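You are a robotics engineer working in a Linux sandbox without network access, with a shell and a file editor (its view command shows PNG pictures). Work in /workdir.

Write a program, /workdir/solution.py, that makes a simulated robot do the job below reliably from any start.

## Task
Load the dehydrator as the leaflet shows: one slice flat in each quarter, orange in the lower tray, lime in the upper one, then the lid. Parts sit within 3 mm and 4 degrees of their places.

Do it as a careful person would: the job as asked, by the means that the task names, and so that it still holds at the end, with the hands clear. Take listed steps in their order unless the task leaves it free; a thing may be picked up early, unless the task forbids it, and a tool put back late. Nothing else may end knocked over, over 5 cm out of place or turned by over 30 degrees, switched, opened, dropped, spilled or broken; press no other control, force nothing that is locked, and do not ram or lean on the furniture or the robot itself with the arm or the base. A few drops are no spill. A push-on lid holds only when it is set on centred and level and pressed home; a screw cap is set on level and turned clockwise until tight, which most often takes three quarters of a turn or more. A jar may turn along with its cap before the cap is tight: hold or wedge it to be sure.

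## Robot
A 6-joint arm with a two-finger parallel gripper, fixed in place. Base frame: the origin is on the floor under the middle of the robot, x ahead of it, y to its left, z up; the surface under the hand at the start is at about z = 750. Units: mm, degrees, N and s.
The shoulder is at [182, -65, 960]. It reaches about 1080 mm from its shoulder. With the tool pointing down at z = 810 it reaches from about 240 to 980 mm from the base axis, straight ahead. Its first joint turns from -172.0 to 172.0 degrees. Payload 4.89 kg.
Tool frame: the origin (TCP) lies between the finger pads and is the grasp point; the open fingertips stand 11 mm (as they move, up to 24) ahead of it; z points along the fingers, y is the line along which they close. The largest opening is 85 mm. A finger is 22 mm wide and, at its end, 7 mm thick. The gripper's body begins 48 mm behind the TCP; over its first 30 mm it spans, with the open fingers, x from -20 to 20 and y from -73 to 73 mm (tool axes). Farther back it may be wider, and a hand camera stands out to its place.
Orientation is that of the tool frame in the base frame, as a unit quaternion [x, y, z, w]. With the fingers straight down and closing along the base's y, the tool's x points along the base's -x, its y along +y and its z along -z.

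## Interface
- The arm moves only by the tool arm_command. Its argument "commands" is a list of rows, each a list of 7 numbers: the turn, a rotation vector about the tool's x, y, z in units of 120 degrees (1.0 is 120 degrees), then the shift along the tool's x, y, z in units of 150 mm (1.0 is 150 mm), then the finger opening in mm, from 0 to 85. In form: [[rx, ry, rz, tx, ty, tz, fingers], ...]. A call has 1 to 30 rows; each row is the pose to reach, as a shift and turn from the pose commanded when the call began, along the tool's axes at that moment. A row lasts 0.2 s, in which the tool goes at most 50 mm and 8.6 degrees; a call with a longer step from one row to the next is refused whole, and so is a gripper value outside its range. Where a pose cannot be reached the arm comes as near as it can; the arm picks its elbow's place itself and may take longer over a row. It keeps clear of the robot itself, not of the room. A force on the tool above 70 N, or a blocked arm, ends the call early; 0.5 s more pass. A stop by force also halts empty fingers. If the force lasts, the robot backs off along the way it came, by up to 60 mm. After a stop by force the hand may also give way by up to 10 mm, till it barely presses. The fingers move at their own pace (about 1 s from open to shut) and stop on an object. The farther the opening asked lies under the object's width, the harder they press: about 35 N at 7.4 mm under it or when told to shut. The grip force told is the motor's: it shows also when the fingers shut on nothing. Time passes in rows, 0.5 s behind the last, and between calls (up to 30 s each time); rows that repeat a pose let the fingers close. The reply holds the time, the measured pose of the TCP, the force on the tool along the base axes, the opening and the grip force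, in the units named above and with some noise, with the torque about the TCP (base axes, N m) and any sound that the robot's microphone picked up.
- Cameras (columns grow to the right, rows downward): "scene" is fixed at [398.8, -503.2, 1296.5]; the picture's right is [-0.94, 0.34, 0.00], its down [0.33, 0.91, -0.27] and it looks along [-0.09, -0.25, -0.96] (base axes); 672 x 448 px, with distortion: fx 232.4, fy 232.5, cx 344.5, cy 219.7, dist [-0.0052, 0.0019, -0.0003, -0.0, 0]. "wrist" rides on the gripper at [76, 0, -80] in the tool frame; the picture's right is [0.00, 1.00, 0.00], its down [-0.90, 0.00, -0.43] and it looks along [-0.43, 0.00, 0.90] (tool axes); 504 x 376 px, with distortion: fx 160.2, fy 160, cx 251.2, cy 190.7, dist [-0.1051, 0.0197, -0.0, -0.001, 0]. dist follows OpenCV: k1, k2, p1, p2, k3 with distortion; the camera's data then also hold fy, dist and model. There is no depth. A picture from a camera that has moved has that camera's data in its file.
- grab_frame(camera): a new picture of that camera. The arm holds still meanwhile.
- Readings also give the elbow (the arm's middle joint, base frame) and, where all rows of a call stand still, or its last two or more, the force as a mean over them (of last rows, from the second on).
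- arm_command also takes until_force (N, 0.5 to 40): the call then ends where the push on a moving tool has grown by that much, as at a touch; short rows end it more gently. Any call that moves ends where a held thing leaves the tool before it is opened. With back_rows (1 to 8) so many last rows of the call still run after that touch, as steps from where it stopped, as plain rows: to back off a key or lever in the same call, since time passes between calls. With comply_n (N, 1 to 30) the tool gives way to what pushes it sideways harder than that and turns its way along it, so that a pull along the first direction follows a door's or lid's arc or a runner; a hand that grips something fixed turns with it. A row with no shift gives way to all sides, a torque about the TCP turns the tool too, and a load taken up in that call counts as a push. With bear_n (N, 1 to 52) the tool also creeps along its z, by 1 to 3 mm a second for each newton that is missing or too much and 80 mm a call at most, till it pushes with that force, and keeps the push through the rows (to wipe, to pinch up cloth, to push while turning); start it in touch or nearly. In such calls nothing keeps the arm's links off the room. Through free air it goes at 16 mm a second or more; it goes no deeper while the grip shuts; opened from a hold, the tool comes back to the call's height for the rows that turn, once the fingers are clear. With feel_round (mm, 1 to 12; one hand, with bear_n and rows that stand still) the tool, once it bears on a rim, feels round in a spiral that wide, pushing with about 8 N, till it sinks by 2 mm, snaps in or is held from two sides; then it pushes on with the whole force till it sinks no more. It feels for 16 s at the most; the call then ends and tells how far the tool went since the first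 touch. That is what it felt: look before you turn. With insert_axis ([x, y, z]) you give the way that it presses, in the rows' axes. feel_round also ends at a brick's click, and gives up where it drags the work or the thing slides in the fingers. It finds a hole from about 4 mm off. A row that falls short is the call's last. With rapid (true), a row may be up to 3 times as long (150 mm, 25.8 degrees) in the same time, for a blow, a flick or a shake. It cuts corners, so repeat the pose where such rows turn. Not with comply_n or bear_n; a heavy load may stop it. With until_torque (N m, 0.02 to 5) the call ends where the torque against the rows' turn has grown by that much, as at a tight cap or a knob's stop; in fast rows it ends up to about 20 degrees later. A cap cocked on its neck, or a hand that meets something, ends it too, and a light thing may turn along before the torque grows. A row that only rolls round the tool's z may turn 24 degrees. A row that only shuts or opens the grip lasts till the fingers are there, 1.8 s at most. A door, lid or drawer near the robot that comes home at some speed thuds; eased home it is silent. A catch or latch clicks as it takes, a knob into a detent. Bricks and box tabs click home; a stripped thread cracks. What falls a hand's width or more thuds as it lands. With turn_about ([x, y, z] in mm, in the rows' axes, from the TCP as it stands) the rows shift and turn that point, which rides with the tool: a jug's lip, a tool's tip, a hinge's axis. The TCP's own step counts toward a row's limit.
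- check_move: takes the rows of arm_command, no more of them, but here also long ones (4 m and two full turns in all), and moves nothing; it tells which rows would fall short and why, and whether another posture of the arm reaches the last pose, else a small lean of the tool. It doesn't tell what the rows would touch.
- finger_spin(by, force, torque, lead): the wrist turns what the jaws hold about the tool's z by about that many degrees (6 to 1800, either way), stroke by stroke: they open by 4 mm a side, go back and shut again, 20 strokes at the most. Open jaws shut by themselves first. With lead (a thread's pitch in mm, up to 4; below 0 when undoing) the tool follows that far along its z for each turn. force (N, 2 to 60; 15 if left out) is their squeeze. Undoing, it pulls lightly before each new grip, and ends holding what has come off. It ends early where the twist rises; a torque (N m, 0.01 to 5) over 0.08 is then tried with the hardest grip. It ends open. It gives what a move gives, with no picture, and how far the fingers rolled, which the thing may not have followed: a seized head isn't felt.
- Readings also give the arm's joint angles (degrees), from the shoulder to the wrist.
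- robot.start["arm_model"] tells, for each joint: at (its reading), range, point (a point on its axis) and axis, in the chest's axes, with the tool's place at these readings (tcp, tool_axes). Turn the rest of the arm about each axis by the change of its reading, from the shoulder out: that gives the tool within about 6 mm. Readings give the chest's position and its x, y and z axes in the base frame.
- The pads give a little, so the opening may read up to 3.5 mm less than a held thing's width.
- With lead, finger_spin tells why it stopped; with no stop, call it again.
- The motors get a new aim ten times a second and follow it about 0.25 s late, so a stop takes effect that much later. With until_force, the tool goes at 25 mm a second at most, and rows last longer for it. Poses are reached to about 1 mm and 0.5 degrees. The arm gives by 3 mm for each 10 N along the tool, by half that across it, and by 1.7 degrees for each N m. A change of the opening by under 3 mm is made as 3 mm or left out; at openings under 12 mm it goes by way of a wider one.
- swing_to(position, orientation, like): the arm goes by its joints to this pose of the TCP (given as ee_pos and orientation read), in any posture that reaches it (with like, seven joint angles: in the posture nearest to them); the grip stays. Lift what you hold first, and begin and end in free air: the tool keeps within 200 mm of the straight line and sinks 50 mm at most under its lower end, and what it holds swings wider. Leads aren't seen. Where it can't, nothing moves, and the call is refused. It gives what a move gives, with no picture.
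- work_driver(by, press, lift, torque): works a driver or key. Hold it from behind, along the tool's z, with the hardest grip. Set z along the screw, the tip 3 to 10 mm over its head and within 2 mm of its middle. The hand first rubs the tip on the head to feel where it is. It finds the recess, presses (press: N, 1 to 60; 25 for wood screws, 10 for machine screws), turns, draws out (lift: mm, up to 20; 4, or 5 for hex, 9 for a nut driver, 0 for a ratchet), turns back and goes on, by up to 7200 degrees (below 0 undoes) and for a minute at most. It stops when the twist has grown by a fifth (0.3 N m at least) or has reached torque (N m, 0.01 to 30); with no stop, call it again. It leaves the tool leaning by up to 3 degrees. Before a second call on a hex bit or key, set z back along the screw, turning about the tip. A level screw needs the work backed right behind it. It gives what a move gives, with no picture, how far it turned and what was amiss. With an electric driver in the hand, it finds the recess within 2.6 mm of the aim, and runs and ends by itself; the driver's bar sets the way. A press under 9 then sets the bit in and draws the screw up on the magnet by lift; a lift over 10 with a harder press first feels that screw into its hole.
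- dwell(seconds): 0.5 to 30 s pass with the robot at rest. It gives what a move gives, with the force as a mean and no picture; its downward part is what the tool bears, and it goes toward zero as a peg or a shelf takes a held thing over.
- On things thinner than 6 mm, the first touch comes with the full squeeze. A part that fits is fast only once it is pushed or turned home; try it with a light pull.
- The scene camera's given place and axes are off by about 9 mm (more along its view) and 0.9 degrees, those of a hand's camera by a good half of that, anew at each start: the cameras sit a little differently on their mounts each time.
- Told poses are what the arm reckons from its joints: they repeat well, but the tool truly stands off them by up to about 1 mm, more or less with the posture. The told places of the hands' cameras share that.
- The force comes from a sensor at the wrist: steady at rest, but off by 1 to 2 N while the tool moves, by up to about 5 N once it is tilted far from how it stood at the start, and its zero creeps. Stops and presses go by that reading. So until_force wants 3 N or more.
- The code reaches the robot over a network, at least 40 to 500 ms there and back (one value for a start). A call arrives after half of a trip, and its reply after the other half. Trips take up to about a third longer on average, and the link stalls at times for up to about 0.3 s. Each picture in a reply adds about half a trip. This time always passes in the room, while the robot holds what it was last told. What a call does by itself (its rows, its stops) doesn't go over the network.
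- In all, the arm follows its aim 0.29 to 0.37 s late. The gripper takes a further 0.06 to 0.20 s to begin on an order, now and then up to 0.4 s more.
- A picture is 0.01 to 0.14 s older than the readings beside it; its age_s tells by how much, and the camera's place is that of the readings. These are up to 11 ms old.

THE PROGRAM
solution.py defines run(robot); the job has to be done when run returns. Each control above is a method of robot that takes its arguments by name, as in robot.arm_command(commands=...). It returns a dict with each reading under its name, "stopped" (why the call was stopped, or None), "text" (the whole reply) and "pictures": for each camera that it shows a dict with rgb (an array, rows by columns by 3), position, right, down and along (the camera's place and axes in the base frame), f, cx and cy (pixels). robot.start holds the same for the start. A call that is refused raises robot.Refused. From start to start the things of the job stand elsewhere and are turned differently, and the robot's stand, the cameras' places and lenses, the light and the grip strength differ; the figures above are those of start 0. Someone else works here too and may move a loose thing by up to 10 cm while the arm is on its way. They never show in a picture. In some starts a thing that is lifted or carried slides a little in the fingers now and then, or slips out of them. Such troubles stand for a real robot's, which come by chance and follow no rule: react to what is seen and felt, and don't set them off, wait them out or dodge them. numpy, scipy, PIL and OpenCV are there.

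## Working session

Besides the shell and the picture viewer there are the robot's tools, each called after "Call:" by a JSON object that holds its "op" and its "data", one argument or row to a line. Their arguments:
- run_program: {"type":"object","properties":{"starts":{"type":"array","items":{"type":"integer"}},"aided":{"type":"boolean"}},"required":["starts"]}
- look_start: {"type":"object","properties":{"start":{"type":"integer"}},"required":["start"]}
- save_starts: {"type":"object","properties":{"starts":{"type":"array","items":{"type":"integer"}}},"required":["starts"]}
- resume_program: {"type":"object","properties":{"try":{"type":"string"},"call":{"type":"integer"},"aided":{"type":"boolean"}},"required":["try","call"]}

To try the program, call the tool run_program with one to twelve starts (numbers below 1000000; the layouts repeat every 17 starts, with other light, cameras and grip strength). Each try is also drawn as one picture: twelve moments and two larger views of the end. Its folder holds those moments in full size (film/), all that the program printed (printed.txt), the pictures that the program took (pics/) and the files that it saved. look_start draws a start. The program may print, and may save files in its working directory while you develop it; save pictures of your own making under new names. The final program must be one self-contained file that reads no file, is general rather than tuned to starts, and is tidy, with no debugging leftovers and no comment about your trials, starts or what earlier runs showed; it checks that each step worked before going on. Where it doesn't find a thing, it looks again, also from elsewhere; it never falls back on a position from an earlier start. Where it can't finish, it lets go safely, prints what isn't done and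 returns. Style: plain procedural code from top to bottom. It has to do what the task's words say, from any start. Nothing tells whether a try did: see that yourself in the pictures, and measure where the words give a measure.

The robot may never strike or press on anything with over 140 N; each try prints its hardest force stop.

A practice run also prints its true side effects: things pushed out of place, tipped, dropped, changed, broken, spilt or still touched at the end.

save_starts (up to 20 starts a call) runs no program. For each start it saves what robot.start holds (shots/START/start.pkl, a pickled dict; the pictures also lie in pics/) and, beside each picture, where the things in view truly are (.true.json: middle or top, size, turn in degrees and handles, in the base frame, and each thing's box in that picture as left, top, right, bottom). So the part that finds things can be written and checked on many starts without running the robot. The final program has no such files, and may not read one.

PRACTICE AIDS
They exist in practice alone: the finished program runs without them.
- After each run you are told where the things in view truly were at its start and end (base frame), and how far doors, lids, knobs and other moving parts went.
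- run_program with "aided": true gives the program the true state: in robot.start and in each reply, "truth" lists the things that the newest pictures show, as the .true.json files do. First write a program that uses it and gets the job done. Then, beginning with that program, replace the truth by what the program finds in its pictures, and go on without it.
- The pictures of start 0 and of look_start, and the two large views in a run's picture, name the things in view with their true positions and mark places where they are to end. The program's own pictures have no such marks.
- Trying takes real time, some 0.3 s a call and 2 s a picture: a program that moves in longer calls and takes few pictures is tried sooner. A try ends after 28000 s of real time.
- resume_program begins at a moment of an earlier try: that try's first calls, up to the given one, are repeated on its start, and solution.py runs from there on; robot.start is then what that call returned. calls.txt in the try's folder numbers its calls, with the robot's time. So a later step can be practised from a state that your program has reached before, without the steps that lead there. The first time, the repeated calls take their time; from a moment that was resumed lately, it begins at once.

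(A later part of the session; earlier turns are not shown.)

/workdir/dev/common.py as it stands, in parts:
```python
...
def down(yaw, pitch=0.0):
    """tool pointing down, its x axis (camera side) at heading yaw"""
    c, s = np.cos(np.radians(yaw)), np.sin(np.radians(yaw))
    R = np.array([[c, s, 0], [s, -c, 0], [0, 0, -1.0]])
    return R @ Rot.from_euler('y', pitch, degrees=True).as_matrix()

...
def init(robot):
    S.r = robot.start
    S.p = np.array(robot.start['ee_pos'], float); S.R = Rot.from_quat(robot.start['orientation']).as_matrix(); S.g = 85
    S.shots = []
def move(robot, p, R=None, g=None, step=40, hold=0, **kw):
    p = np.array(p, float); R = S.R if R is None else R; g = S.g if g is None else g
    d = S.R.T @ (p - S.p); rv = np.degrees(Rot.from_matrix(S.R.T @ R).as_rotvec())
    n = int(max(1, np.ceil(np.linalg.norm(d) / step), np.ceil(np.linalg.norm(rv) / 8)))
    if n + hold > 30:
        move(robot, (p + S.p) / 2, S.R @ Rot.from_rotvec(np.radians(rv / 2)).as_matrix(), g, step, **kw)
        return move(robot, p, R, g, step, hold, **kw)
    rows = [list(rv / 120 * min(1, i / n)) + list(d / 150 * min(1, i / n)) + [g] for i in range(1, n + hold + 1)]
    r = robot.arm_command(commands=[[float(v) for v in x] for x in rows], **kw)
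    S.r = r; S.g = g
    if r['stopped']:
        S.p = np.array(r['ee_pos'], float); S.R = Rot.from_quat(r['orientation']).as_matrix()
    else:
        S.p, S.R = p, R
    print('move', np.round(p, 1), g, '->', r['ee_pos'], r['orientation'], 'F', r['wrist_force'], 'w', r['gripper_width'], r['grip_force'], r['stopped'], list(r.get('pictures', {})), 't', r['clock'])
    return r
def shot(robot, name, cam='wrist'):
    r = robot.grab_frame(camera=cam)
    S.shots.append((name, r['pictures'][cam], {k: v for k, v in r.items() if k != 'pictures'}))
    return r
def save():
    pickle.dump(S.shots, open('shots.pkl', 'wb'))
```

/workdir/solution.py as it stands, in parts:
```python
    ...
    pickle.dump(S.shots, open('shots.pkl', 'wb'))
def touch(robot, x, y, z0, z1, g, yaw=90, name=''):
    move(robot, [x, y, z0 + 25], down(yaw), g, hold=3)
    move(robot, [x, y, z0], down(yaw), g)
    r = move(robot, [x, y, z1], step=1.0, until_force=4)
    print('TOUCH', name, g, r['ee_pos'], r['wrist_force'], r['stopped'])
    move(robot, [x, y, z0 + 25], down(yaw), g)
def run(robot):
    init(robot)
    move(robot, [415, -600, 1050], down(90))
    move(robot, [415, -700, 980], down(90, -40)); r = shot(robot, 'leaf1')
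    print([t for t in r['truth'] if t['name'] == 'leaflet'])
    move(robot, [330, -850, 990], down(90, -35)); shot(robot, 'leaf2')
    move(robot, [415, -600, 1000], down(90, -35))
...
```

Call:
{"op": "run_program", "data": {
  "starts": [1],
  "aided": true
}}

```text
start 1: the program ran to its end; ended at 163 s after 72 calls; force stops 0; side effects: none; picture: runs/004_start1/film.png
truly, at the start (base frame, mm): dehydrator base middle [415.0, -719.0, 781.0], turned 174.0 degrees; drying tray middle [640.0, -704.0, 765.0], turned -171.0 degrees; orange slice middle [686.0, -535.0, 767.0], turned 176.0 degrees; orange slice middle [622.0, -531.0, 767.0], turned -144.0 degrees; orange slice middle [557.0, -527.0, 767.0], turned -104.0 degrees; orange slice middle [492.0, -523.0, 767.0], turned -64.0 degrees; drying tray middle [209.0, -694.0, 765.0], turned -180.0 degrees; lime slice middle [382.0, -568.0, 767.0], turned 177.0 degrees; lime slice middle [317.0, -565.0, 767.0], turned -143.0 degrees; lime slice middle [252.0, -562.0, 767.0], turned -103.0 degrees; lime slice middle [187.0, -558.0, 767.0], turned -63.0 degrees; dehydrator lid middle [4.0, -657.0, 765.0], turned 111.0 degrees; draining rack middle [285.0, -563.0, 757.0], turned 177.0 degrees
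truly, at the end (base frame, mm): dehydrator base middle [415.0, -719.0, 781.0], turned 174.0 degrees; drying tray middle [640.0, -704.0, 765.0], turned -171.0 degrees; orange slice middle [686.0, -535.0, 767.0], turned 176.0 degrees; orange slice middle [622.0, -531.0, 767.0], turned -144.0 degrees; orange slice middle [557.0, -527.0, 767.0], turned -104.0 degrees; orange slice middle [492.0, -523.0, 767.0], turned -64.0 degrees; drying tray middle [209.0, -695.0, 765.0], turned -180.0 degrees; lime slice middle [382.0, -568.0, 767.0], turned 177.0 degrees; lime slice middle [317.0, -565.0, 767.0], turned -143.0 degrees; lime slice middle [252.0, -562.0, 767.0], turned -103.0 degrees; lime slice middle [187.0, -558.0, 767.0], turned -63.0 degrees; dehydrator lid middle [4.0, -657.0, 765.0], turned 111.0 degrees; draining rack middle [285.0, -563.0, 757.0], turned 177.0 degrees
on the row's line, as far along as the tool got [] t 141.3
TOUCH tray wall 0 [208.6, -615.7, 803.9] [0.4, -0.8, 0.5] stopped in row 14: the force on the tool changed by as much as was asked; the commanded pose now lies on the row's line, as far along as the tool got
move [ 209. -615.  840.] 0 -> [208.6, -614.3, 839.8] [0.706, 0.708, -0.002, 0.001] F [0.6, -0.4, -0.4] w 0.0 18.7 None [] t 142.3
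move [ 209. -694.  900.] 0 -> [208.4, -693.4, 899.9] [0.707, 0.708, -0.001, -0.001] F [-0.2, -0.4, -0.3] w 0.0 17.9 None [] t 143.8
move [   4. -657.  900.] 0 -> [3.1, -655.7, 899.5] [0.706, 0.708, -0.001, 0.002] F [0.5, -0.6, -0.2] w 0.0 18.1 None [] t 145.9
move [   4. -657.  840.] 0 -> [3.7, -655.9, 839.1] [0.707, 0.708, -0.002, 0.001] F [-0.3, -0.4, -0.4] w 0.0 18.5 None [] t 147.8
move [   4. -657.  815.] 0 -> [3.5, -656.1, 814.9] [0.707, 0.708, -0.001, 0.0] F [0.1, -0.4, 0.1] w 0.0 17.9 None [] t 148.9
move [   4. -657.  786.] 0 -> [3.9, -656.1, 804.0] [0.707, 0.708, -0.001, 0.0] F [0.1, -0.8, 0.6] w 0.0 17.5 stopped in row 14: the force on the tool changed by as much as was asked; the commanded pose now lies on the row's line, as far along as the tool got [] t 152.6
TOUCH knob 0 [3.9, -656.1, 804.0] [0.1, -0.8, 0.6] stopped in row 14: the force on the tool changed by as much as was asked; the commanded pose now lies on the row's line, as far along as the tool got
move [   4. -657.  840.] 0 -> [3.9, -656.9, 839.9] [0.71, 0.705, 0.001, 0.002] F [0.2, -0.5, 0.0] w 0.0 18.2 None [] t 153.7
move [  44. -657.  820.] 0 -> [43.7, -657.1, 820.3] [0.71, 0.705, 0.002, 0.003] F [-0.5, -0.6, -0.3] w 0.0 18.3 None [] t 155.6
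move [  44. -657.  795.] 0 -> [44.3, -657.4, 795.3] [0.71, 0.705, 0.002, 0.003] F [-0.3, -0.6, -0.3] w 0.0 17.9 None [] t 156.7
move [  44. -657.  766.] 0 -> [44.3, -656.9, 782.8] [0.71, 0.705, 0.002, 0.003] F [0.3, -1.3, 0.6] w 0.0 17.9 stopped in row 15: the force on the tool changed by as much as was asked; the commanded pose now lies on the row's line, as far along as the tool got [] t 160.5
TOUCH lid plate 0 [44.3, -656.9, 782.8] [0.3, -1.3, 0.6] stopped in row 15: the force on the tool changed by as much as was asked; the commanded pose now lies on the row's line, as far along as the tool got
move [  44. -657.  820.] 0 -> [44.2, -656.7, 819.9] [0.706, 0.708, -0.001, -0.001] F [-0.1, -1.0, -0.7] w 0.0 18.4 None [] t 161.7
move [   4. -657.  900.] 0 -> [4.5, -657.5, 900.2] [0.706, 0.708, -0.001, -0.002] F [0.3, 0.0, -0.4] w 0.0 17.9 None [] t 163.2
```

```bash
cd /workdir; grep -E "TOUCH|leaflet" runs/004_start1/printed.txt | cut -c1-250 | sed 's/stopped in row.*//'; head -14 runs/004_start1/printed.txt | cut -c1-200; python3 -c "
from PIL import Image
import pickle
sh=pickle.load(open('runs/004_start1/shots.pkl','rb'))
for n,p,r in sh: Image.fromarray(p['rgb'][::-1,::-1]).resize((p['rgb'].shape[1]*3,p['rgb'].shape[0]*3),Image.LANCZOS).save(f'/tmp/{n}.png'); print(n)
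"
```

```text
[{'name': 'leaflet', 'centre': [370.0, -934.0, 883.0], 'size': [420.0, 193.0, 265.0], 'yaw': 178.0, 'tilt': 0, 'foot_top_z': [750.0, 1015.0]}]
TOUCH table 85 [146.9, -512.4, 805.0] [-0.3, -0.2, 0.6] None
TOUCH table 60 [147.4, -512.0, 804.7] [-0.8, -0.5, 1.0] None
TOUCH table 50 [147.4, -512.2, 804.5] [-0.4, 0.0, 1.0] None
TOUCH table 44 [147.5, -511.6, 804.4] [-0.5, -0.5, 0.9] None
TOUCH table 26 [147.6, -511.9, 804.4] [-0.5, -0.7, 0.5] None
TOUCH table 0 [147.6, -512.3, 804.6] [-0.6, -0.9, 0.4] None
TOUCH base floor 0 [472.3, -723.1, 830.8] [-0.2, -1.0, 0.2] 
TOUCH tray floor 0 [249.1, -653.7, 781.0] [-0.5, -0.9, 0.1] 
TOUCH tray rib 0 [249.6, -693.7, 785.9] [0.0, -1.1, 0.5] 
TOUCH tray hub 0 [209.1, -694.0, 798.4] [-0.3, -0.4, 0.1] 
TOUCH tray wall 0 [208.6, -615.7, 803.9] [0.4, -0.8, 0.5] 
TOUCH knob 0 [3.9, -656.1, 804.0] [0.1, -0.8, 0.6] 
TOUCH lid plate 0 [44.3, -656.9, 782.8] [0.3, -1.3, 0.6] 
move [ 415. -600. 1050.] 85 -> [415.0, -600.1, 1050.1] [0.709, 0.705, 0.0, -0.001] F [0.4, -0.5, 0.4] w 85.1 0.0 None [] t 3.2
move [ 415. -700.  980.] 85 -> [414.8, -699.9, 980.4] [0.665, 0.664, -0.241, 0.242] F [1.6, -0.7, -2.1] w 85.1 0.0 None [] t 5.3
[{'name': 'leaflet', 'centre': [370.0, -934.0, 883.0], 'size': [420.0, 193.0, 265.0], 'yaw': 178.0, 'tilt': 0, 'foot_top_z': [750.0, 1015.0]}]
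move [ 330. -850.  990.] 85 -> [330.2, -849.8, 989.8] [0.675, 0.673, -0.214, 0.211] F [1.5, 0.0, -0.9] w 85.1 0.0 None [] t 7.7
move [ 415. -600. 1000.] 85 -> [414.8, -599.4, 1000.3] [0.675, 0.673, -0.215, 0.213] F [1.4, -0.2, -1.1] w 85.1 0.1 None [] t 10.4
move [ 415. -600. 1000.] 85 -> [414.8, -599.8, 999.9] [0.085, 0.996, 0.0, 0.002] F [0.2, -0.3, 0.3] w 85.1 0.1 None [] t 13.6
move [ 415. -600. 1000.] 85 -> [414.9, -599.8, 1000.1] [0.707, 0.707, -0.002, 0.001] F [0.0, -0.3, -0.2] w 85.1 0.0 None [] t 16.7
move [  60. -450.  850.] 85 -> [117.5, -474.0, 874.0] [0.64, 0.641, -0.298, 0.302] F [2.5, -0.6, -1.6] w 85.1 0.0 None [] t 19.6
move [  60. -500.  765.] 85 -> [117.8, -494.8, 819.0] [0.623, 0.624, -0.333, 0.334] F [2.3, -1.0, -1.9] w 85.1 0.0 None [] t 20.9
move [  60. -450.  850.] 85 -> [117.5, -465.8, 913.4] [0.649, 0.651, -0.278, 0.28] F [2.1, -0.6, -2.4] w 85.1 0.0 None [] t 22.7
move [  60. -500.  900.] 85 -> [117.3, -525.9, 950.4] [0.702, 0.703, 0.084, -0.083] F [-0.8, -0.5, 0.3] w 85.1 0.1 None [] t 25.2
move [  90. -520.  810.] 85 -> [147.8, -524.7, 858.4] [0.701, 0.703, 0.085, -0.085] F [-0.5, -0.2, 0.4] w 85.1 0.0 None [] t 27.3
move [  90. -520.  785.] 85 -> [147.8, -519.4, 834.1] [0.701, 0.703, 0.085, -0.085] F [-0.4, -0.4, 0.1] w 85.1 0.1 None [] t 28.4
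move [  90. -520.  755.] 85 -> [146.9, -512.4, 805.0] [0.701, 0.703, 0.085, -0.085] F [-0.3, -0.2, 0.6] w 85.1 0.0 None [] t 35.3
leaf1
leaf2
side1
```

View /tmp/side1.png

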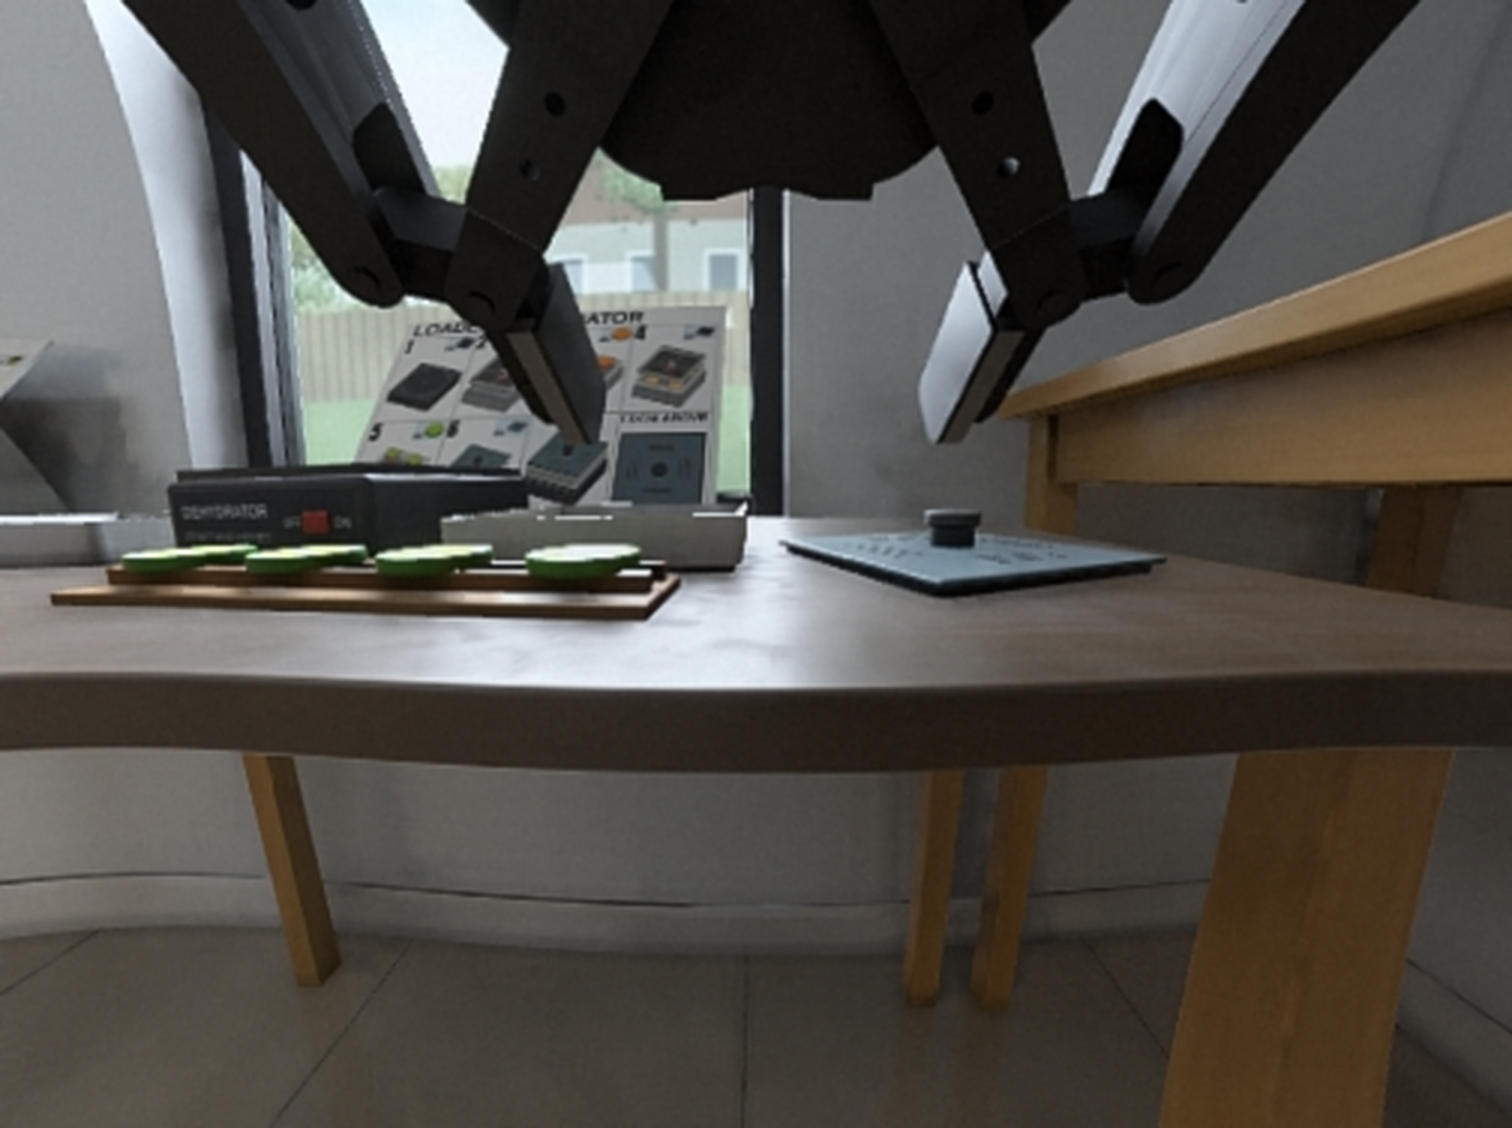

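View /tmp/leaf2.png

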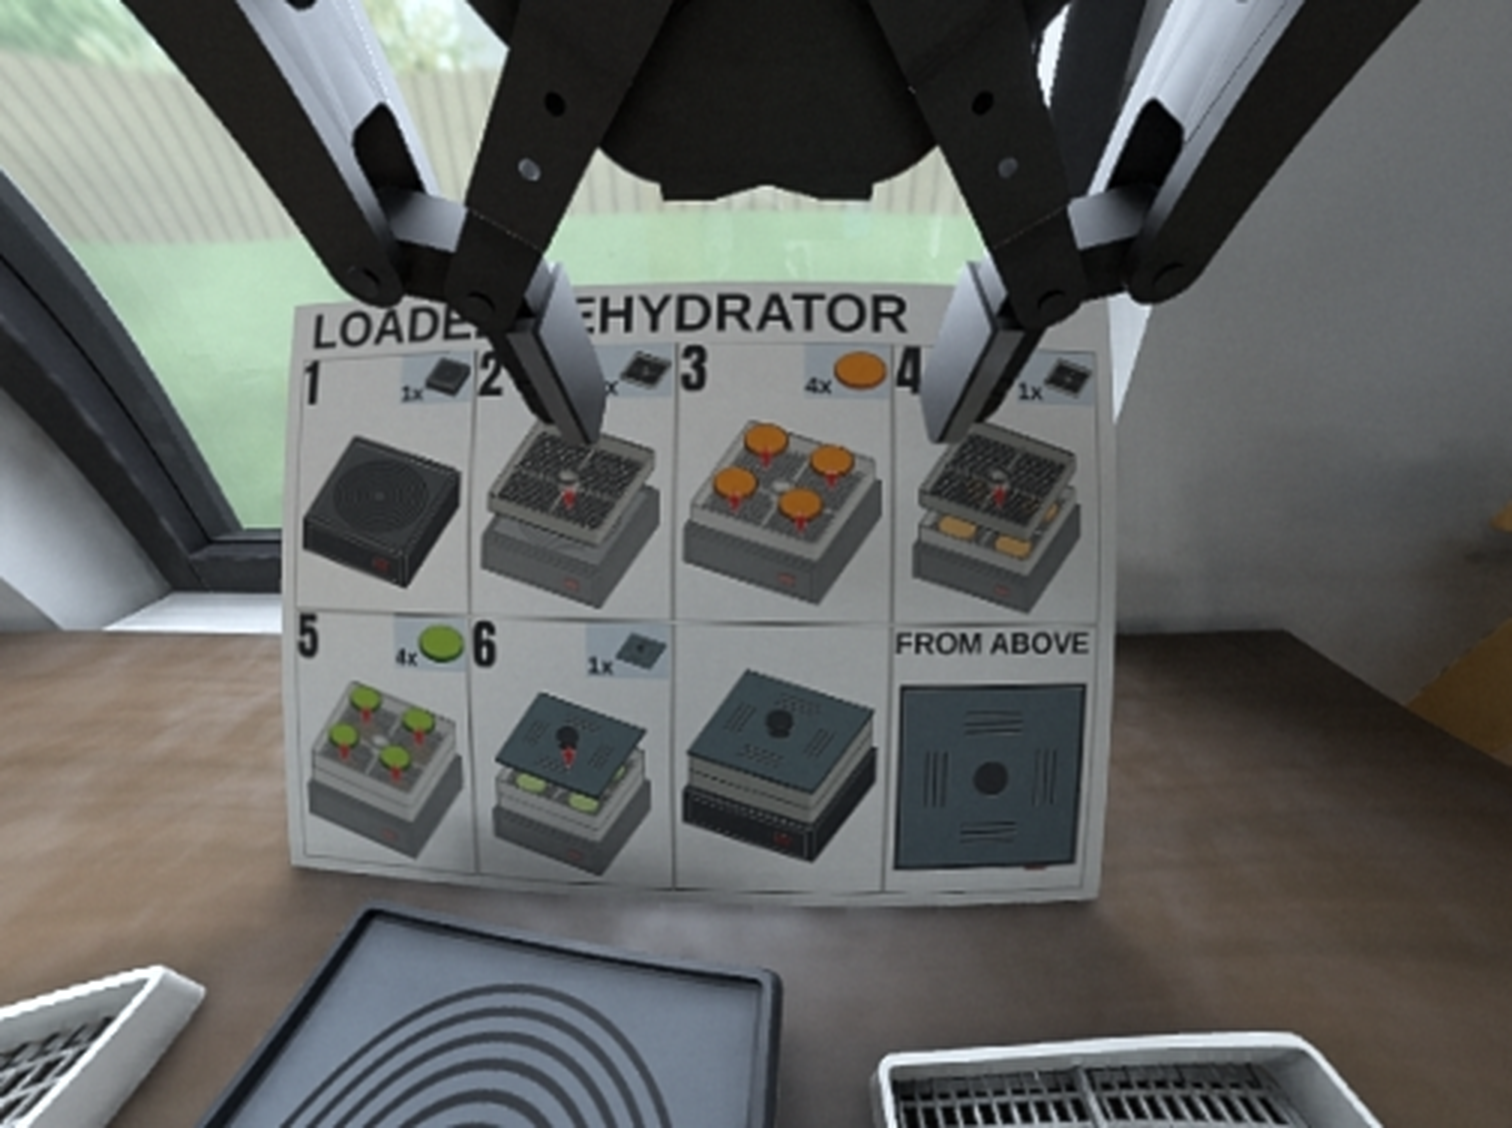

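```bash
cd /workdir; python3 - <<'EOF'
s=open('dev/common.py').read()
s=s.replace("if r['stopped']:","if r['stopped'] or np.linalg.norm(np.array(r['ee_pos']) - p) > 5:")
s=s.replace("r['stopped'], list(r.get('pictures', {})), 't'","(r['stopped'] or '')[:60], 't'")
s+='''
def touch(robot, x, y, z0, z1, g, yaw=90, name=''):
    move(robot, [x, y, z0 + 25], down(yaw), g, hold=3)
    move(robot, [x, y, z0], down(yaw), g)
    r = move(robot, [x, y, z1], step=1.0, until_force=4)
    print('TOUCH', name, g, r['ee_pos'], r['wrist_force'], r['gripper_width'], bool(r['stopped']))
    move(robot, [x, y, z0 + 25], down(yaw), g)
def cam_over(robot, xy, zc, yaw, pitch=0, off=15):
    R = down(yaw, pitch)
    c = np.array([xy[0], xy[1], zc]) + off * down(yaw)[:, 0]
    return move(robot, c - R @ [76, 0, -80], R)
'''
open('dev/common.py','w').write(s)
EOF
cat > dev/e3.py <<'EOF'
def run(robot):
    init(robot)
    move(robot, [415, -600, 1050], down(90))
    for n, xy, z in (('base', (415, -719), 812), ('tray', (209, -694), 780), ('lid', (4, -657), 780)):
        for yaw in (0, 90, 180):
            cam_over(robot, xy, z + 200, yaw); shot(robot, f'{n}_{yaw}')
        cam_over(robot, xy, z + 200, 90)
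        cam_over(robot, xy, z + 135, 90, 0); shot(robot, f'{n}_low')
        cam_over(robot, xy, z + 200, 90)
    move(robot, [415, -600, 1000], down(90))
    cam_over(robot, (415, -719), 1150, 90); shot(robot, 'base_high')
    cam_over(robot, (590, -529), 930, 90); shot(robot, 'orange')
    cam_over(robot, (285, -563), 930, 90); shot(robot, 'lime')
    move(robot, [90, -520, 900], down(90))
    for g in (85, 60, 50, 44, 26, 0):
        touch(robot, 90, -520, 785, 755, g, name='table')
    move(robot, [90, -520, 900])
    move(robot, [415, -719, 900])
    touch(robot, 415, -719, 845, 816, 0, name='base floor')
    touch(robot, 415 + 8, -719 + 82, 845, 816, 0, name='base rim')
    move(robot, [415, -719, 900])
    move(robot, [285, -563, 900])
    touch(robot, 285, -563 + 25, 795, 766, 0, name='rack plate')
    move(robot, [285, -563, 950], g=85)
    # leaflet: the camera is about 120 mm off the sheet
    move(robot, [320, -800, 1050], down(90, -30))
    move(robot, [320, -915, 1005], down(90, -15)); shot(robot, 'leaf3')
    move(robot, [320, -800, 1050], down(90, -30))
    move(robot, [520, -800, 1000], down(90, -15))
    move(robot, [520, -850, 890], down(90, -15)); shot(robot, 'leaf5')
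    move(robot, [520, -700, 1000], down(90))
    save()
EOF
cat dev/common.py dev/e3.py > solution.py
```

```text
(no output)
```

Call:
{"op": "run_program", "data": {
  "starts": [1],
  "aided": true
}}

```text
start 1: the program ran to its end; ended at 169 s after 88 calls; force stops 0; side effects: none; picture: runs/005_start1/film.png
truly, at the start (base frame, mm): dehydrator base middle [415.0, -719.0, 781.0], turned 174.0 degrees; drying tray middle [640.0, -704.0, 765.0], turned -171.0 degrees; orange slice middle [686.0, -535.0, 767.0], turned 176.0 degrees; orange slice middle [622.0, -531.0, 767.0], turned -144.0 degrees; orange slice middle [557.0, -527.0, 767.0], turned -104.0 degrees; orange slice middle [492.0, -523.0, 767.0], turned -64.0 degrees; drying tray middle [209.0, -694.0, 765.0], turned -180.0 degrees; lime slice middle [382.0, -568.0, 767.0], turned 177.0 degrees; lime slice middle [317.0, -565.0, 767.0], turned -143.0 degrees; lime slice middle [252.0, -562.0, 767.0], turned -103.0 degrees; lime slice middle [187.0, -558.0, 767.0], turned -63.0 degrees; dehydrator lid middle [4.0, -657.0, 765.0], turned 111.0 degrees; draining rack middle [285.0, -563.0, 757.0], turned 177.0 degrees
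truly, at the end (base frame, mm): dehydrator base middle [415.0, -719.0, 781.0], turned 174.0 degrees; drying tray middle [640.0, -704.0, 765.0], turned -171.0 degrees; orange slice middle [686.0, -535.0, 767.0], turned 176.0 degrees; orange slice middle [622.0, -531.0, 767.0], turned -144.0 degrees; orange slice middle [557.0, -527.0, 767.0], turned -104.0 degrees; orange slice middle [492.0, -523.0, 767.0], turned -64.0 degrees; drying tray middle [209.0, -694.0, 765.0], turned -180.0 degrees; lime slice middle [382.0, -568.0, 767.0], turned 177.0 degrees; lime slice middle [317.0, -565.0, 767.0], turned -143.0 degrees; lime slice middle [252.0, -562.0, 767.0], turned -103.0 degrees; lime slice middle [187.0, -558.0, 767.0], turned -63.0 degrees; dehydrator lid middle [4.0, -657.0, 765.0], turned 111.0 degrees; draining rack middle [589.0, -529.0, 757.0], turned 176.0 degrees; leaflet middle [370.0, -934.0, 883.0], turned 178.0 degrees; draining rack middle [285.0, -563.0, 757.0], turned 177.0 degrees
8.9] [0.1, -0.6, 0.5] 0.0 True
move [ 415. -719.  870.] 0 -> [415.6, -718.7, 869.7] [0.708, 0.706, -0.001, 0.001] F [0.2, -0.5, -0.3] w 0.0 17.8  t 134.6
move [ 423. -637.  870.] 0 -> [422.8, -636.9, 869.9] [0.705, 0.709, -0.001, 0.001] F [0.0, -1.3, 0.3] w 0.0 18.8  t 136.7
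move [ 423. -637.  845.] 0 -> [423.1, -637.1, 844.9] [0.705, 0.709, -0.001, 0.001] F [0.3, -0.6, -0.5] w 0.0 18.4  t 137.8
move [ 423. -637.  816.] 0 -> [422.7, -636.9, 836.0] [0.705, 0.709, -0.001, 0.001] F [-0.4, -1.0, 0.9] w 0.0 14.9 stopped in row 12: the force on the tool changed by as much  t 141.0
TOUCH base rim 0 [422.7, -636.9, 836.0] [-0.4, -1.0, 0.9] 0.0 True
move [ 423. -637.  870.] 0 -> [422.8, -636.8, 870.0] [0.708, 0.706, -0.001, 0.001] F [0.2, -0.9, -0.3] w 0.0 17.8  t 142.1
move [ 415. -719.  900.] 0 -> [415.0, -719.3, 899.4] [0.708, 0.706, 0.0, 0.0] F [0.2, -0.4, -0.7] w 0.0 18.1  t 143.6
move [ 285. -563.  900.] 0 -> [285.3, -562.5, 899.4] [0.708, 0.706, 0.001, 0.001] F [0.6, -0.8, -0.3] w 0.0 18.4  t 145.7
move [ 285. -538.  820.] 0 -> [285.0, -537.2, 820.0] [0.708, 0.706, 0.001, 0.0] F [0.1, -0.6, -0.4] w 0.0 18.2  t 147.8
move [ 285. -538.  795.] 0 -> [285.2, -537.6, 794.4] [0.708, 0.706, 0.001, -0.001] F [0.3, -0.5, 0.1] w 0.0 18.3  t 148.9
move [ 285. -538.  766.] 0 -> [285.2, -537.5, 780.0] [0.708, 0.706, 0.001, -0.001] F [-0.4, -0.8, -0.3] w 0.0 18.5 stopped in row 19: the force on the tool changed by as much  t 153.5
TOUCH rack plate 0 [285.2, -537.5, 780.0] [-0.4, -0.8, -0.3] 0.0 True
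move [ 285. -538.  820.] 0 -> [285.4, -538.2, 819.8] [0.708, 0.706, 0.001, -0.001] F [-0.4, -0.7, -0.7] w 0.0 17.6  t 154.8
move [ 285. -563.  950.] 85 -> [284.7, -562.9, 949.7] [0.708, 0.706, -0.001, 0.002] F [-0.1, -0.3, -0.9] w 85.1 0.1  t 156.5
move [ 320. -800. 1050.] 85 -> [319.5, -799.8, 1050.2] [0.682, 0.684, -0.181, 0.184] F [0.9, -0.7, -0.9] w 85.1 0.2  t 158.8
move [ 320. -915. 1005.] 85 -> [319.2, -910.2, 1005.6] [0.7, 0.701, -0.095, 0.097] F [0.0, -0.8, -0.7] w 85.1 0.1  t 160.9
move [ 320. -800. 1050.] 85 -> [319.1, -793.9, 1049.6] [0.681, 0.682, -0.188, 0.189] F [1.7, -0.3, -1.6] w 85.1 0.1  t 163.1
move [ 520. -800. 1000.] 85 -> [520.6, -800.7, 1001.0] [0.702, 0.7, -0.092, 0.091] F [0.3, -0.5, -0.7] w 85.1 0.1  t 165.2
move [ 520. -850.  890.] 85 -> [520.3, -849.8, 890.3] [0.702, 0.7, -0.091, 0.093] F [0.7, -0.7, -0.5] w 85.1 0.1  t 166.9
move [ 520. -700. 1000.] 85 -> [520.6, -700.2, 1001.0] [0.708, 0.706, 0.002, 0.002] F [-0.4, -0.6, -0.6] w 85.1 0.0  t 169.1
```

```bash
cd /workdir; grep -E "TOUCH" runs/005_start1/printed.txt; cat > dev/geo.py <<'EOF'
import numpy as np, cv2, pickle
def project(p, P):
    d = np.asarray(P, float) - p['position']
    z = d @ p['along']; zz = np.maximum(z, 1e-3)
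    x, y = d @ p['right'] / zz, d @ p['down'] / zz
    k1, k2, p1, p2, k3 = p['dist']; r2 = x*x + y*y
    s = 1 + r2*(k1 + r2*(k2 + r2*k3))
    return np.stack([p['cx'] + p['f']*(x*s + 2*p1*x*y + p2*(r2+2*x*x)), p['cy'] + p['fy']*(y*s + p1*(r2+2*y*y) + 2*p2*x*y)], -1)
def ortho(p, o, ex, ey, hx, hy, res):
    a, b = np.meshgrid(np.arange(-hx, hx+1e-6, res), np.arange(hy, -hy-1e-6, -res))
    P = np.array(o) + a[..., None]*np.array(ex) + b[..., None]*np.array(ey)
    uv = project(p, P).astype(np.float32)
    return cv2.remap(p['rgb'], uv[..., 0], uv[..., 1], cv2.INTER_CUBIC)
def flat(p, x, y, z, yaw, h, res):
    c, s = np.cos(np.radians(yaw)), np.sin(np.radians(yaw))
    return ortho(p, [x, y, z], [c, s, 0], [-s, c, 0], h, h, res)
def load(d): return {n: p for n, p, r in pickle.load(open(d + '/shots.pkl', 'rb'))}
EOF
cd dev; python3 -c "
from geo import *
from PIL import Image
sh=load('../runs/005_start1')
a=np.radians(178); ex=-np.array([np.cos(a),np.sin(a),0]); n=np.array([-ex[1],ex[0],0]); ex=-ex
ey=(-n*193+np.array([0,0,265.])); ey/=np.linalg.norm(ey)
o=np.array([370,-934,883.])
A=ortho(sh['leaf3'],o+ex*50+ey*45,ex,ey,110,70,0.15)
Image.fromarray(A).save('/tmp/a.png')
"
```

```text
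TOUCH table 85 [89.3, -518.1, 760.7] [-0.2, -1.2, 0.1] 85.1 True
TOUCH table 60 [90.8, -519.9, 768.8] [-0.3, -1.0, 0.5] 60.5 True
TOUCH table 50 [89.6, -520.0, 770.9] [-0.3, -0.4, 0.5] 50.4 True
TOUCH table 44 [89.5, -520.0, 771.9] [-0.2, -0.6, -0.1] 44.5 True
TOUCH table 26 [90.7, -519.5, 773.6] [0.3, -0.6, 0.6] 26.3 True
TOUCH table 0 [89.3, -520.2, 773.9] [-0.1, -0.6, 0.4] 0.0 True
TOUCH base floor 0 [415.3, -718.8, 828.9] [0.1, -0.6, 0.5] 0.0 True
TOUCH base rim 0 [422.7, -636.9, 836.0] [-0.4, -1.0, 0.9] 0.0 True
TOUCH rack plate 0 [285.2, -537.5, 780.0] [-0.4, -0.8, -0.3] 0.0 True
```

View /tmp/a.png

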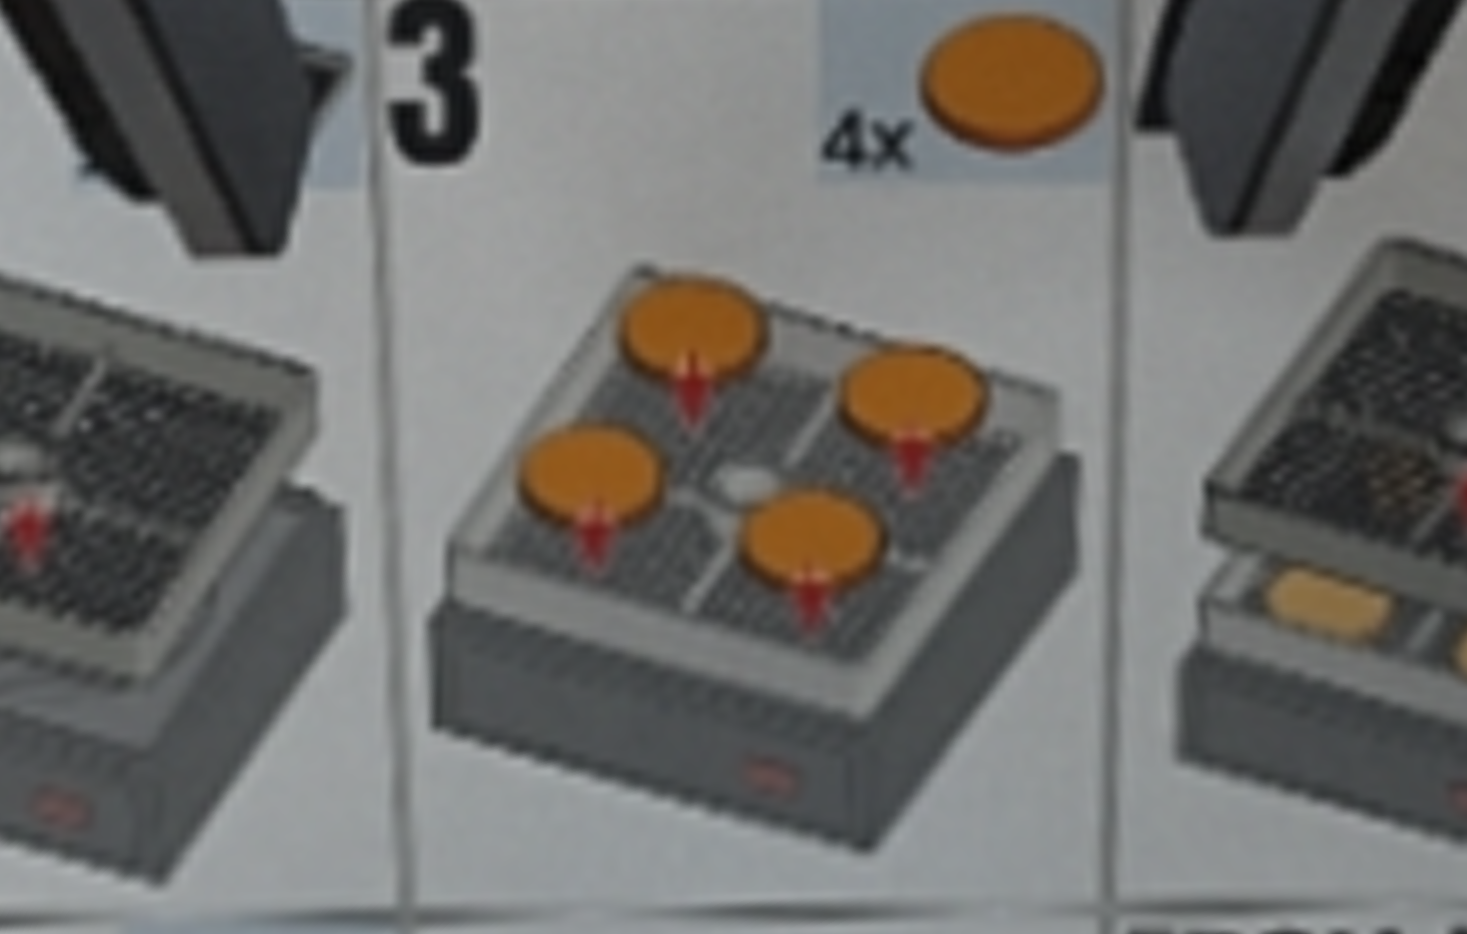

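```bash
cd /workdir/dev; python3 -c "
from geo import *
from PIL import Image
sh=load('../runs/005_start1')
a=np.radians(178); ex=-np.array([np.cos(a),np.sin(a),0]); n=np.array([-ex[1],ex[0],0]); ex=-ex
ey=(-n*193+np.array([0,0,265.])); ey/=np.linalg.norm(ey)
o=np.array([370,-934,883.])
A=ortho(sh['leaf5'],o-ex*150-ey*100,ex,ey,65,60,0.15)
Image.fromarray(A).save('/tmp/a.png')
B=np.hstack([flat(sh['base_90'],415,-719,805,174,100,0.4),flat(sh['tray_90'],209,-694,780,180,100,0.4),flat(sh['lid_90'],4,-657,759,111,100,0.4)])
Image.fromarray(B).save('/tmp/b.png')
"
```

```text
(no output)
```

View /tmp/a.png

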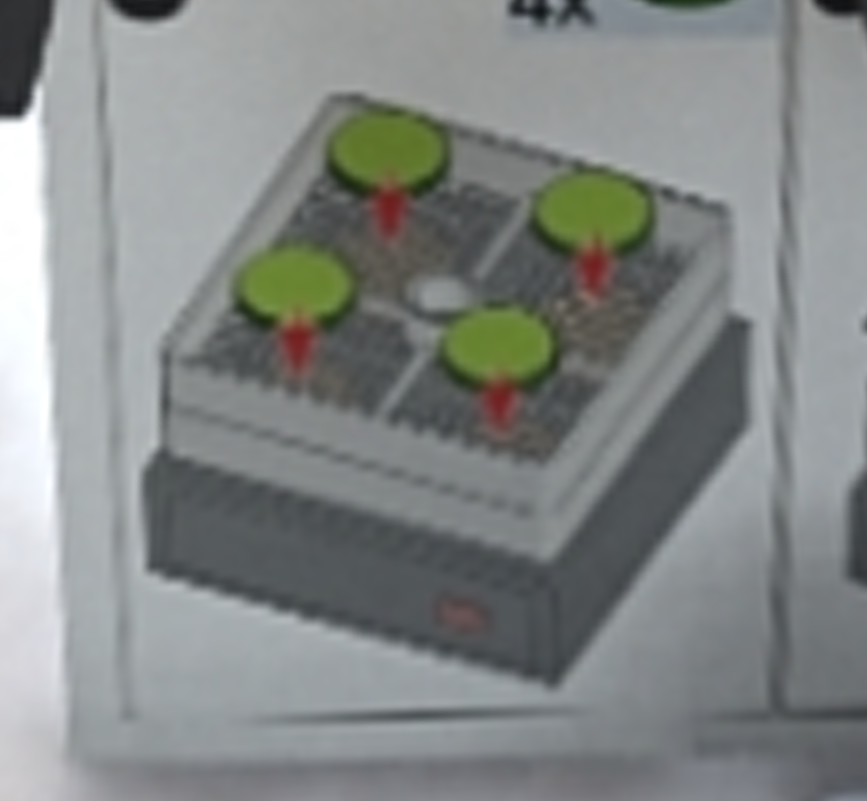

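View /tmp/b.png

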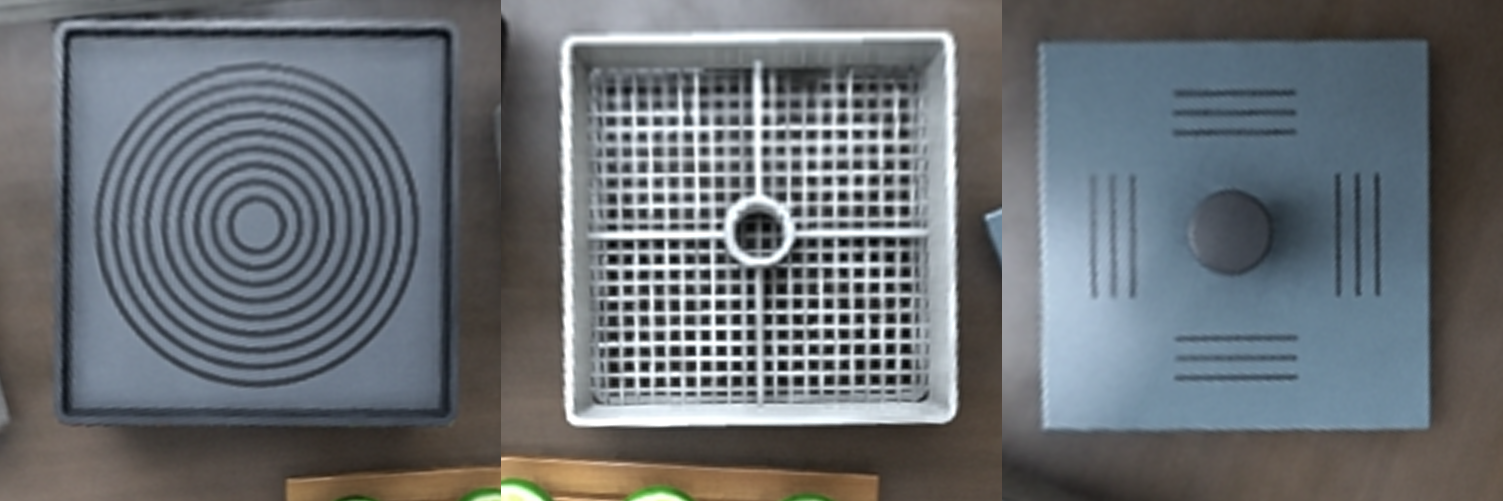

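```bash
cd /workdir/dev; cat > dims.py <<'EOF'
from geo import *
from PIL import Image
from scipy.optimize import least_squares
from scipy.spatial.transform import Rotation as Rot
from scipy import ndimage as ndi
sh=load('../runs/005_start1')
def corr(p,c):
    A=np.array([p['right'],p['down'],p['along']]).T
    B=A@Rot.from_rotvec(np.radians(c[3:6])).as_matrix()
    return dict(p,position=p['position']+A@c[:3],right=B[:,0],down=B[:,1],along=B[:,2])
def rz(a): return Rot.from_euler('z',a,degrees=True).as_matrix()
def base(d):
    a=np.linspace(0,2*np.pi,48,endpoint=False); n=np.c_[np.cos(a),np.sin(a),0*a]
    return np.vstack([n*(d[0]+d[1]*k)+[0,0,55] for k in range(2,9)]),np.vstack([n]*7)
def lid(d):
    P=[];N=[]
    for q in range(4):
        for k in range(3):
            for t in np.arange(-20,21,4): P.append(rz(90*q)@[d[2]+d[3]*k,t,9]); N.append(rz(90*q)@[1,0,0])
    return np.array(P),np.array(N)
def pts(n,x):
    P,N=(base if n=='base' else lid)(x[12:]); o=x[6:9] if n=='base' else x[9:12]
    return P@rz(o[2]).T+[o[0],o[1],750],N@rz(o[2]).T
views=[k for k in sh if k.split('_')[0] in('base','lid') and 'high' not in k]
x=np.r_[np.zeros(6),415,-719,174,4,-657,111,10.5,7,42,8]
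# seed: centre by brute force in each view
def prof(p,P,N,W):
    t=np.arange(-W-3,W+3.01,.25); g=p['rgb'].astype(np.float32).mean(2)
    uv=project(p,P[:,None]+t[None,:,None]*N[:,None]).astype(np.float32)
    s=cv2.remap(g,uv[...,0],uv[...,1],cv2.INTER_CUBIC)
    return t[12:-12],ndi.gaussian_filter1d(s,4,axis=1,order=2)[:,12:-12]
seed={}
for v in views:
    P,N=pts(v.split('_')[0],x); best=(-1e9,)
    g=cv2.GaussianBlur(sh[v]['rgb'].astype(np.float32).mean(2),(0,0),.8); g=cv2.Laplacian(g,cv2.CV_32F)
    for dz in (-9,-6,-3,0,3):
      for dx in range(-14,15):
        for dy in range(-14,15):
            uv=project(sh[v],P+[dx,dy,dz]); s=ndi.map_coordinates(g,uv.T[::-1],order=1).sum()
            if s>best[0]: best=(s,dx,dy,dz)
    seed[v]=np.array(best[1:]); print(v,best)
for it in range(4):
    M=[]
    for v in views:
        P,N=pts(v.split('_')[0],x); p=corr(sh[v],x[:6])
        if it==0: P=P+seed[v]
        t,r=prof(p,P,N,2.5); k=r.argmax(1).clip(1,len(t)-2); i=np.arange(len(k))
        a,b,c=r[i,k-1],r[i,k],r[i,k+1]; tt=t[k]+.25*np.clip(.5*(a-c)/(a-2*b+c-1e-9),-1,1)
        m=project(p,P+tt[:,None]*N); T=np.cross(N,[0,0,1]); e=project(p,P+tt[:,None]*N+T)-m; n=np.c_[e[:,1],-e[:,0]]; n/=np.linalg.norm(n,axis=1)[:,None]
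        M.append((v,m,n))
    def f(x): return np.concatenate([((project(corr(sh[v],x[:6]),pts(v.split('_')[0],x)[0])-m)*n).sum(1) for v,m,n in M]+[[x[8]-174]])
    s=least_squares(f,x,loss='soft_l1',f_scale=.3); x=s.x; print(np.round(x,2),np.median(abs(s.fun)))
np.save('cal1.npy',x)
c=x[:6]
B=np.hstack([flat(corr(sh['base_90'],c),x[6],x[7],812,174,90,0.25)[:400,:400],flat(corr(sh['tray_90'],c),209,-694,780,180,90,0.25)[:400,:400],flat(corr(sh['lid_90'],c),x[9],x[10],780,x[11],90,0.25)[160:560,160:560]])
Image.fromarray(B).save('/tmp/b.png')
EOF
python3 dims.py
```

```text
base_0 (np.float32(10709.855), -11, 2, -9)
base_90 (np.float32(9265.981), -4, -11, -9)
base_180 (np.float32(10526.91), 9, -3, -9)
base_low (np.float32(6048.5386), -3, -11, -9)
lid_0 (np.float32(2873.1206), -10, 3, -3)
lid_90 (np.float32(2537.8906), -3, -9, -6)
lid_180 (np.float32(2861.003), 9, -1, -3)
lid_low (np.float32(2339.5244), -3, -9, -6)
[-7.0000e-02 -6.5100e+00 -7.9900e+00  8.0000e-02  1.6400e+00 -2.6900e+00
  4.1408e+02 -7.1975e+02  1.7402e+02  3.2800e+00 -6.5640e+02  1.1448e+02
  1.0820e+01  6.7700e+00  4.1950e+01  8.0000e+00] 0.07567735758425653
[-9.1000e-01 -6.4600e+00 -7.9100e+00  9.0000e-02  2.4300e+00 -4.3500e+00
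  4.1414e+02 -7.1976e+02  1.7400e+02  3.2900e+00 -6.5650e+02  1.1632e+02
  1.0820e+01  6.7600e+00  4.1940e+01  7.9900e+00] 0.07720037605970387
[-1.0900e+00 -6.4700e+00 -7.9600e+00  9.0000e-02  2.6000e+00 -4.7100e+00
  4.1415e+02 -7.1976e+02  1.7400e+02  3.2900e+00 -6.5652e+02  1.1672e+02
  1.0830e+01  6.7500e+00  4.1950e+01  8.0000e+00] 0.07431891741918756
[-1.0800e+00 -6.4700e+00 -7.9500e+00  9.0000e-02  2.5900e+00 -4.6900e+00
  4.1415e+02 -7.1976e+02  1.7400e+02  3.2900e+00 -6.5651e+02  1.1670e+02
  1.0820e+01  6.7500e+00  4.1950e+01  8.0000e+00] 0.0742979353072609
```

```bash
cd /workdir/dev; sed -i 's/\[\[x\[8\]-174\]\]/[[x[8]-174,10*(x[11]-111)]]/; s/^sh=load/np.set_printoptions(suppress=True,linewidth=150); sh=load/' dims.py; cat >> dims.py <<'EOF'
# mean profiles across the rims
def profile(p,o,yaw,z,lo,hi,ts):
    t=np.arange(lo,hi+.01,.5); g=p['rgb'].astype(np.float32).mean(2); out=[]
    for q in range(4):
        P=np.array([[[a,b,0] for a in t] for b in ts])@rz(yaw+90*q).T+[o[0],o[1],z]
        uv=project(p,P).astype(np.float32); out.append(cv2.remap(g,uv[...,0],uv[...,1],cv2.INTER_CUBIC).mean(0))
    return t,np.array(out)
import matplotlib; matplotlib.use('Agg'); import matplotlib.pyplot as plt
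fig,ax=plt.subplots(3,2,figsize=(14,9))
for a,(v,o,yaw,z,lo,hi,ts) in zip(ax.flat,[('base_90',x[6:8],174,812,66,92,range(-60,61,4)),('tray_90',(208.5,-694),180,780,60,90,range(-60,61,4)),('lid_90',x[9:11],111,759,30,90,range(-20,21,4)),('tray_90',(208.5,-694),180,757,-3,80,range(20,60,1)),('tray_90',(208.5,-694),225,774.5,0,24,[0]),('lid_90',x[9:11],111,780,0,24,[0])]):
    t,o=profile(corr(sh[v],c),o,yaw,z,lo,hi,ts); a.plot(t,o.T); a.grid(); a.set_title(f'{v} {z}')
plt.tight_layout(); plt.savefig('/tmp/a.png',dpi=90)
EOF
python3 dims.py | tail -3
```

```text
[   1.53   -6.55   -7.99    0.05    0.12    0.45  413.97 -719.72  174.      3.28 -656.22  111.     10.81    6.76   41.95    8.  ] 0.07574028218091944
[   1.53   -6.55   -7.99    0.05    0.12    0.45  413.97 -719.72  174.      3.28 -656.22  111.     10.81    6.76   41.95    8.  ] 0.07661440782107286
[   1.53   -6.55   -7.99    0.05    0.12    0.45  413.97 -719.72  174.      3.28 -656.22  111.     10.81    6.76   41.95    8.  ] 0.0768156524644943Traceback (most recent call last):
  File "/workdir/dev/dims.py", line 64, in <module>
    import matplotlib; matplotlib.use('Agg'); import matplotlib.pyplot as plt
    ^^^^^^^^^^^^^^^^^
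ModuleNotFoundError: No module named 'matplotlib'
```

```bash
cd /workdir/dev; python3 - <<'EOF'
s=open('dims.py').read()
s=s[:s.index('import matplotlib')]+'''
im=np.full((900,1400,3),255,np.uint8)
for j,(v,o,yaw,z,lo,hi,ts) in enumerate([('base_90',x[6:8],174,812,66,92,range(-60,61,4)),('tray_90',(208,-694),180,780,60,90,range(-60,61,4)),('lid_90',x[9:11],111,759,30,90,range(-20,21,4)),('tray_90',(208,-694),180,757,0,80,range(20,60,1)),('tray_90',(208,-694),225,774.5,0,24,[0]),('lid_90',x[9:11],111,780,0,24,[0])]):
    t,o=profile(corr(sh[v],c),o,yaw,z,lo,hi,ts); X=(j%2)*700+20+(t-lo)/(hi-lo)*660; Y=(j//2)*300+280
    for tt,xx in zip(t,X):
        if tt%(2 if hi-lo<40 else 5)==0: cv2.line(im,(int(xx),Y),(int(xx),Y-255),(220,220,220)); cv2.putText(im,str(int(tt)),(int(xx)-8,Y+14),0,.4,(0,0,0))
    for k in range(4): cv2.polylines(im,[np.c_[X,Y-o[k]].astype(np.int32)],False,[(255,0,0),(0,150,0),(0,0,255),(0,0,0)][k])
    cv2.putText(im,f'{v} {z}',(int(X[0]),Y-260),0,.5,(0,0,0))
Image.fromarray(im).save('/tmp/a.png')
'''
open('dims.py','w').write(s)
EOF
python3 dims.py | tail -1
```

```text
[   1.53   -6.55   -7.99    0.05    0.12    0.45  413.97 -719.72  174.      3.28 -656.22  111.     10.81    6.76   41.95    8.  ] 0.0768156524644943
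```

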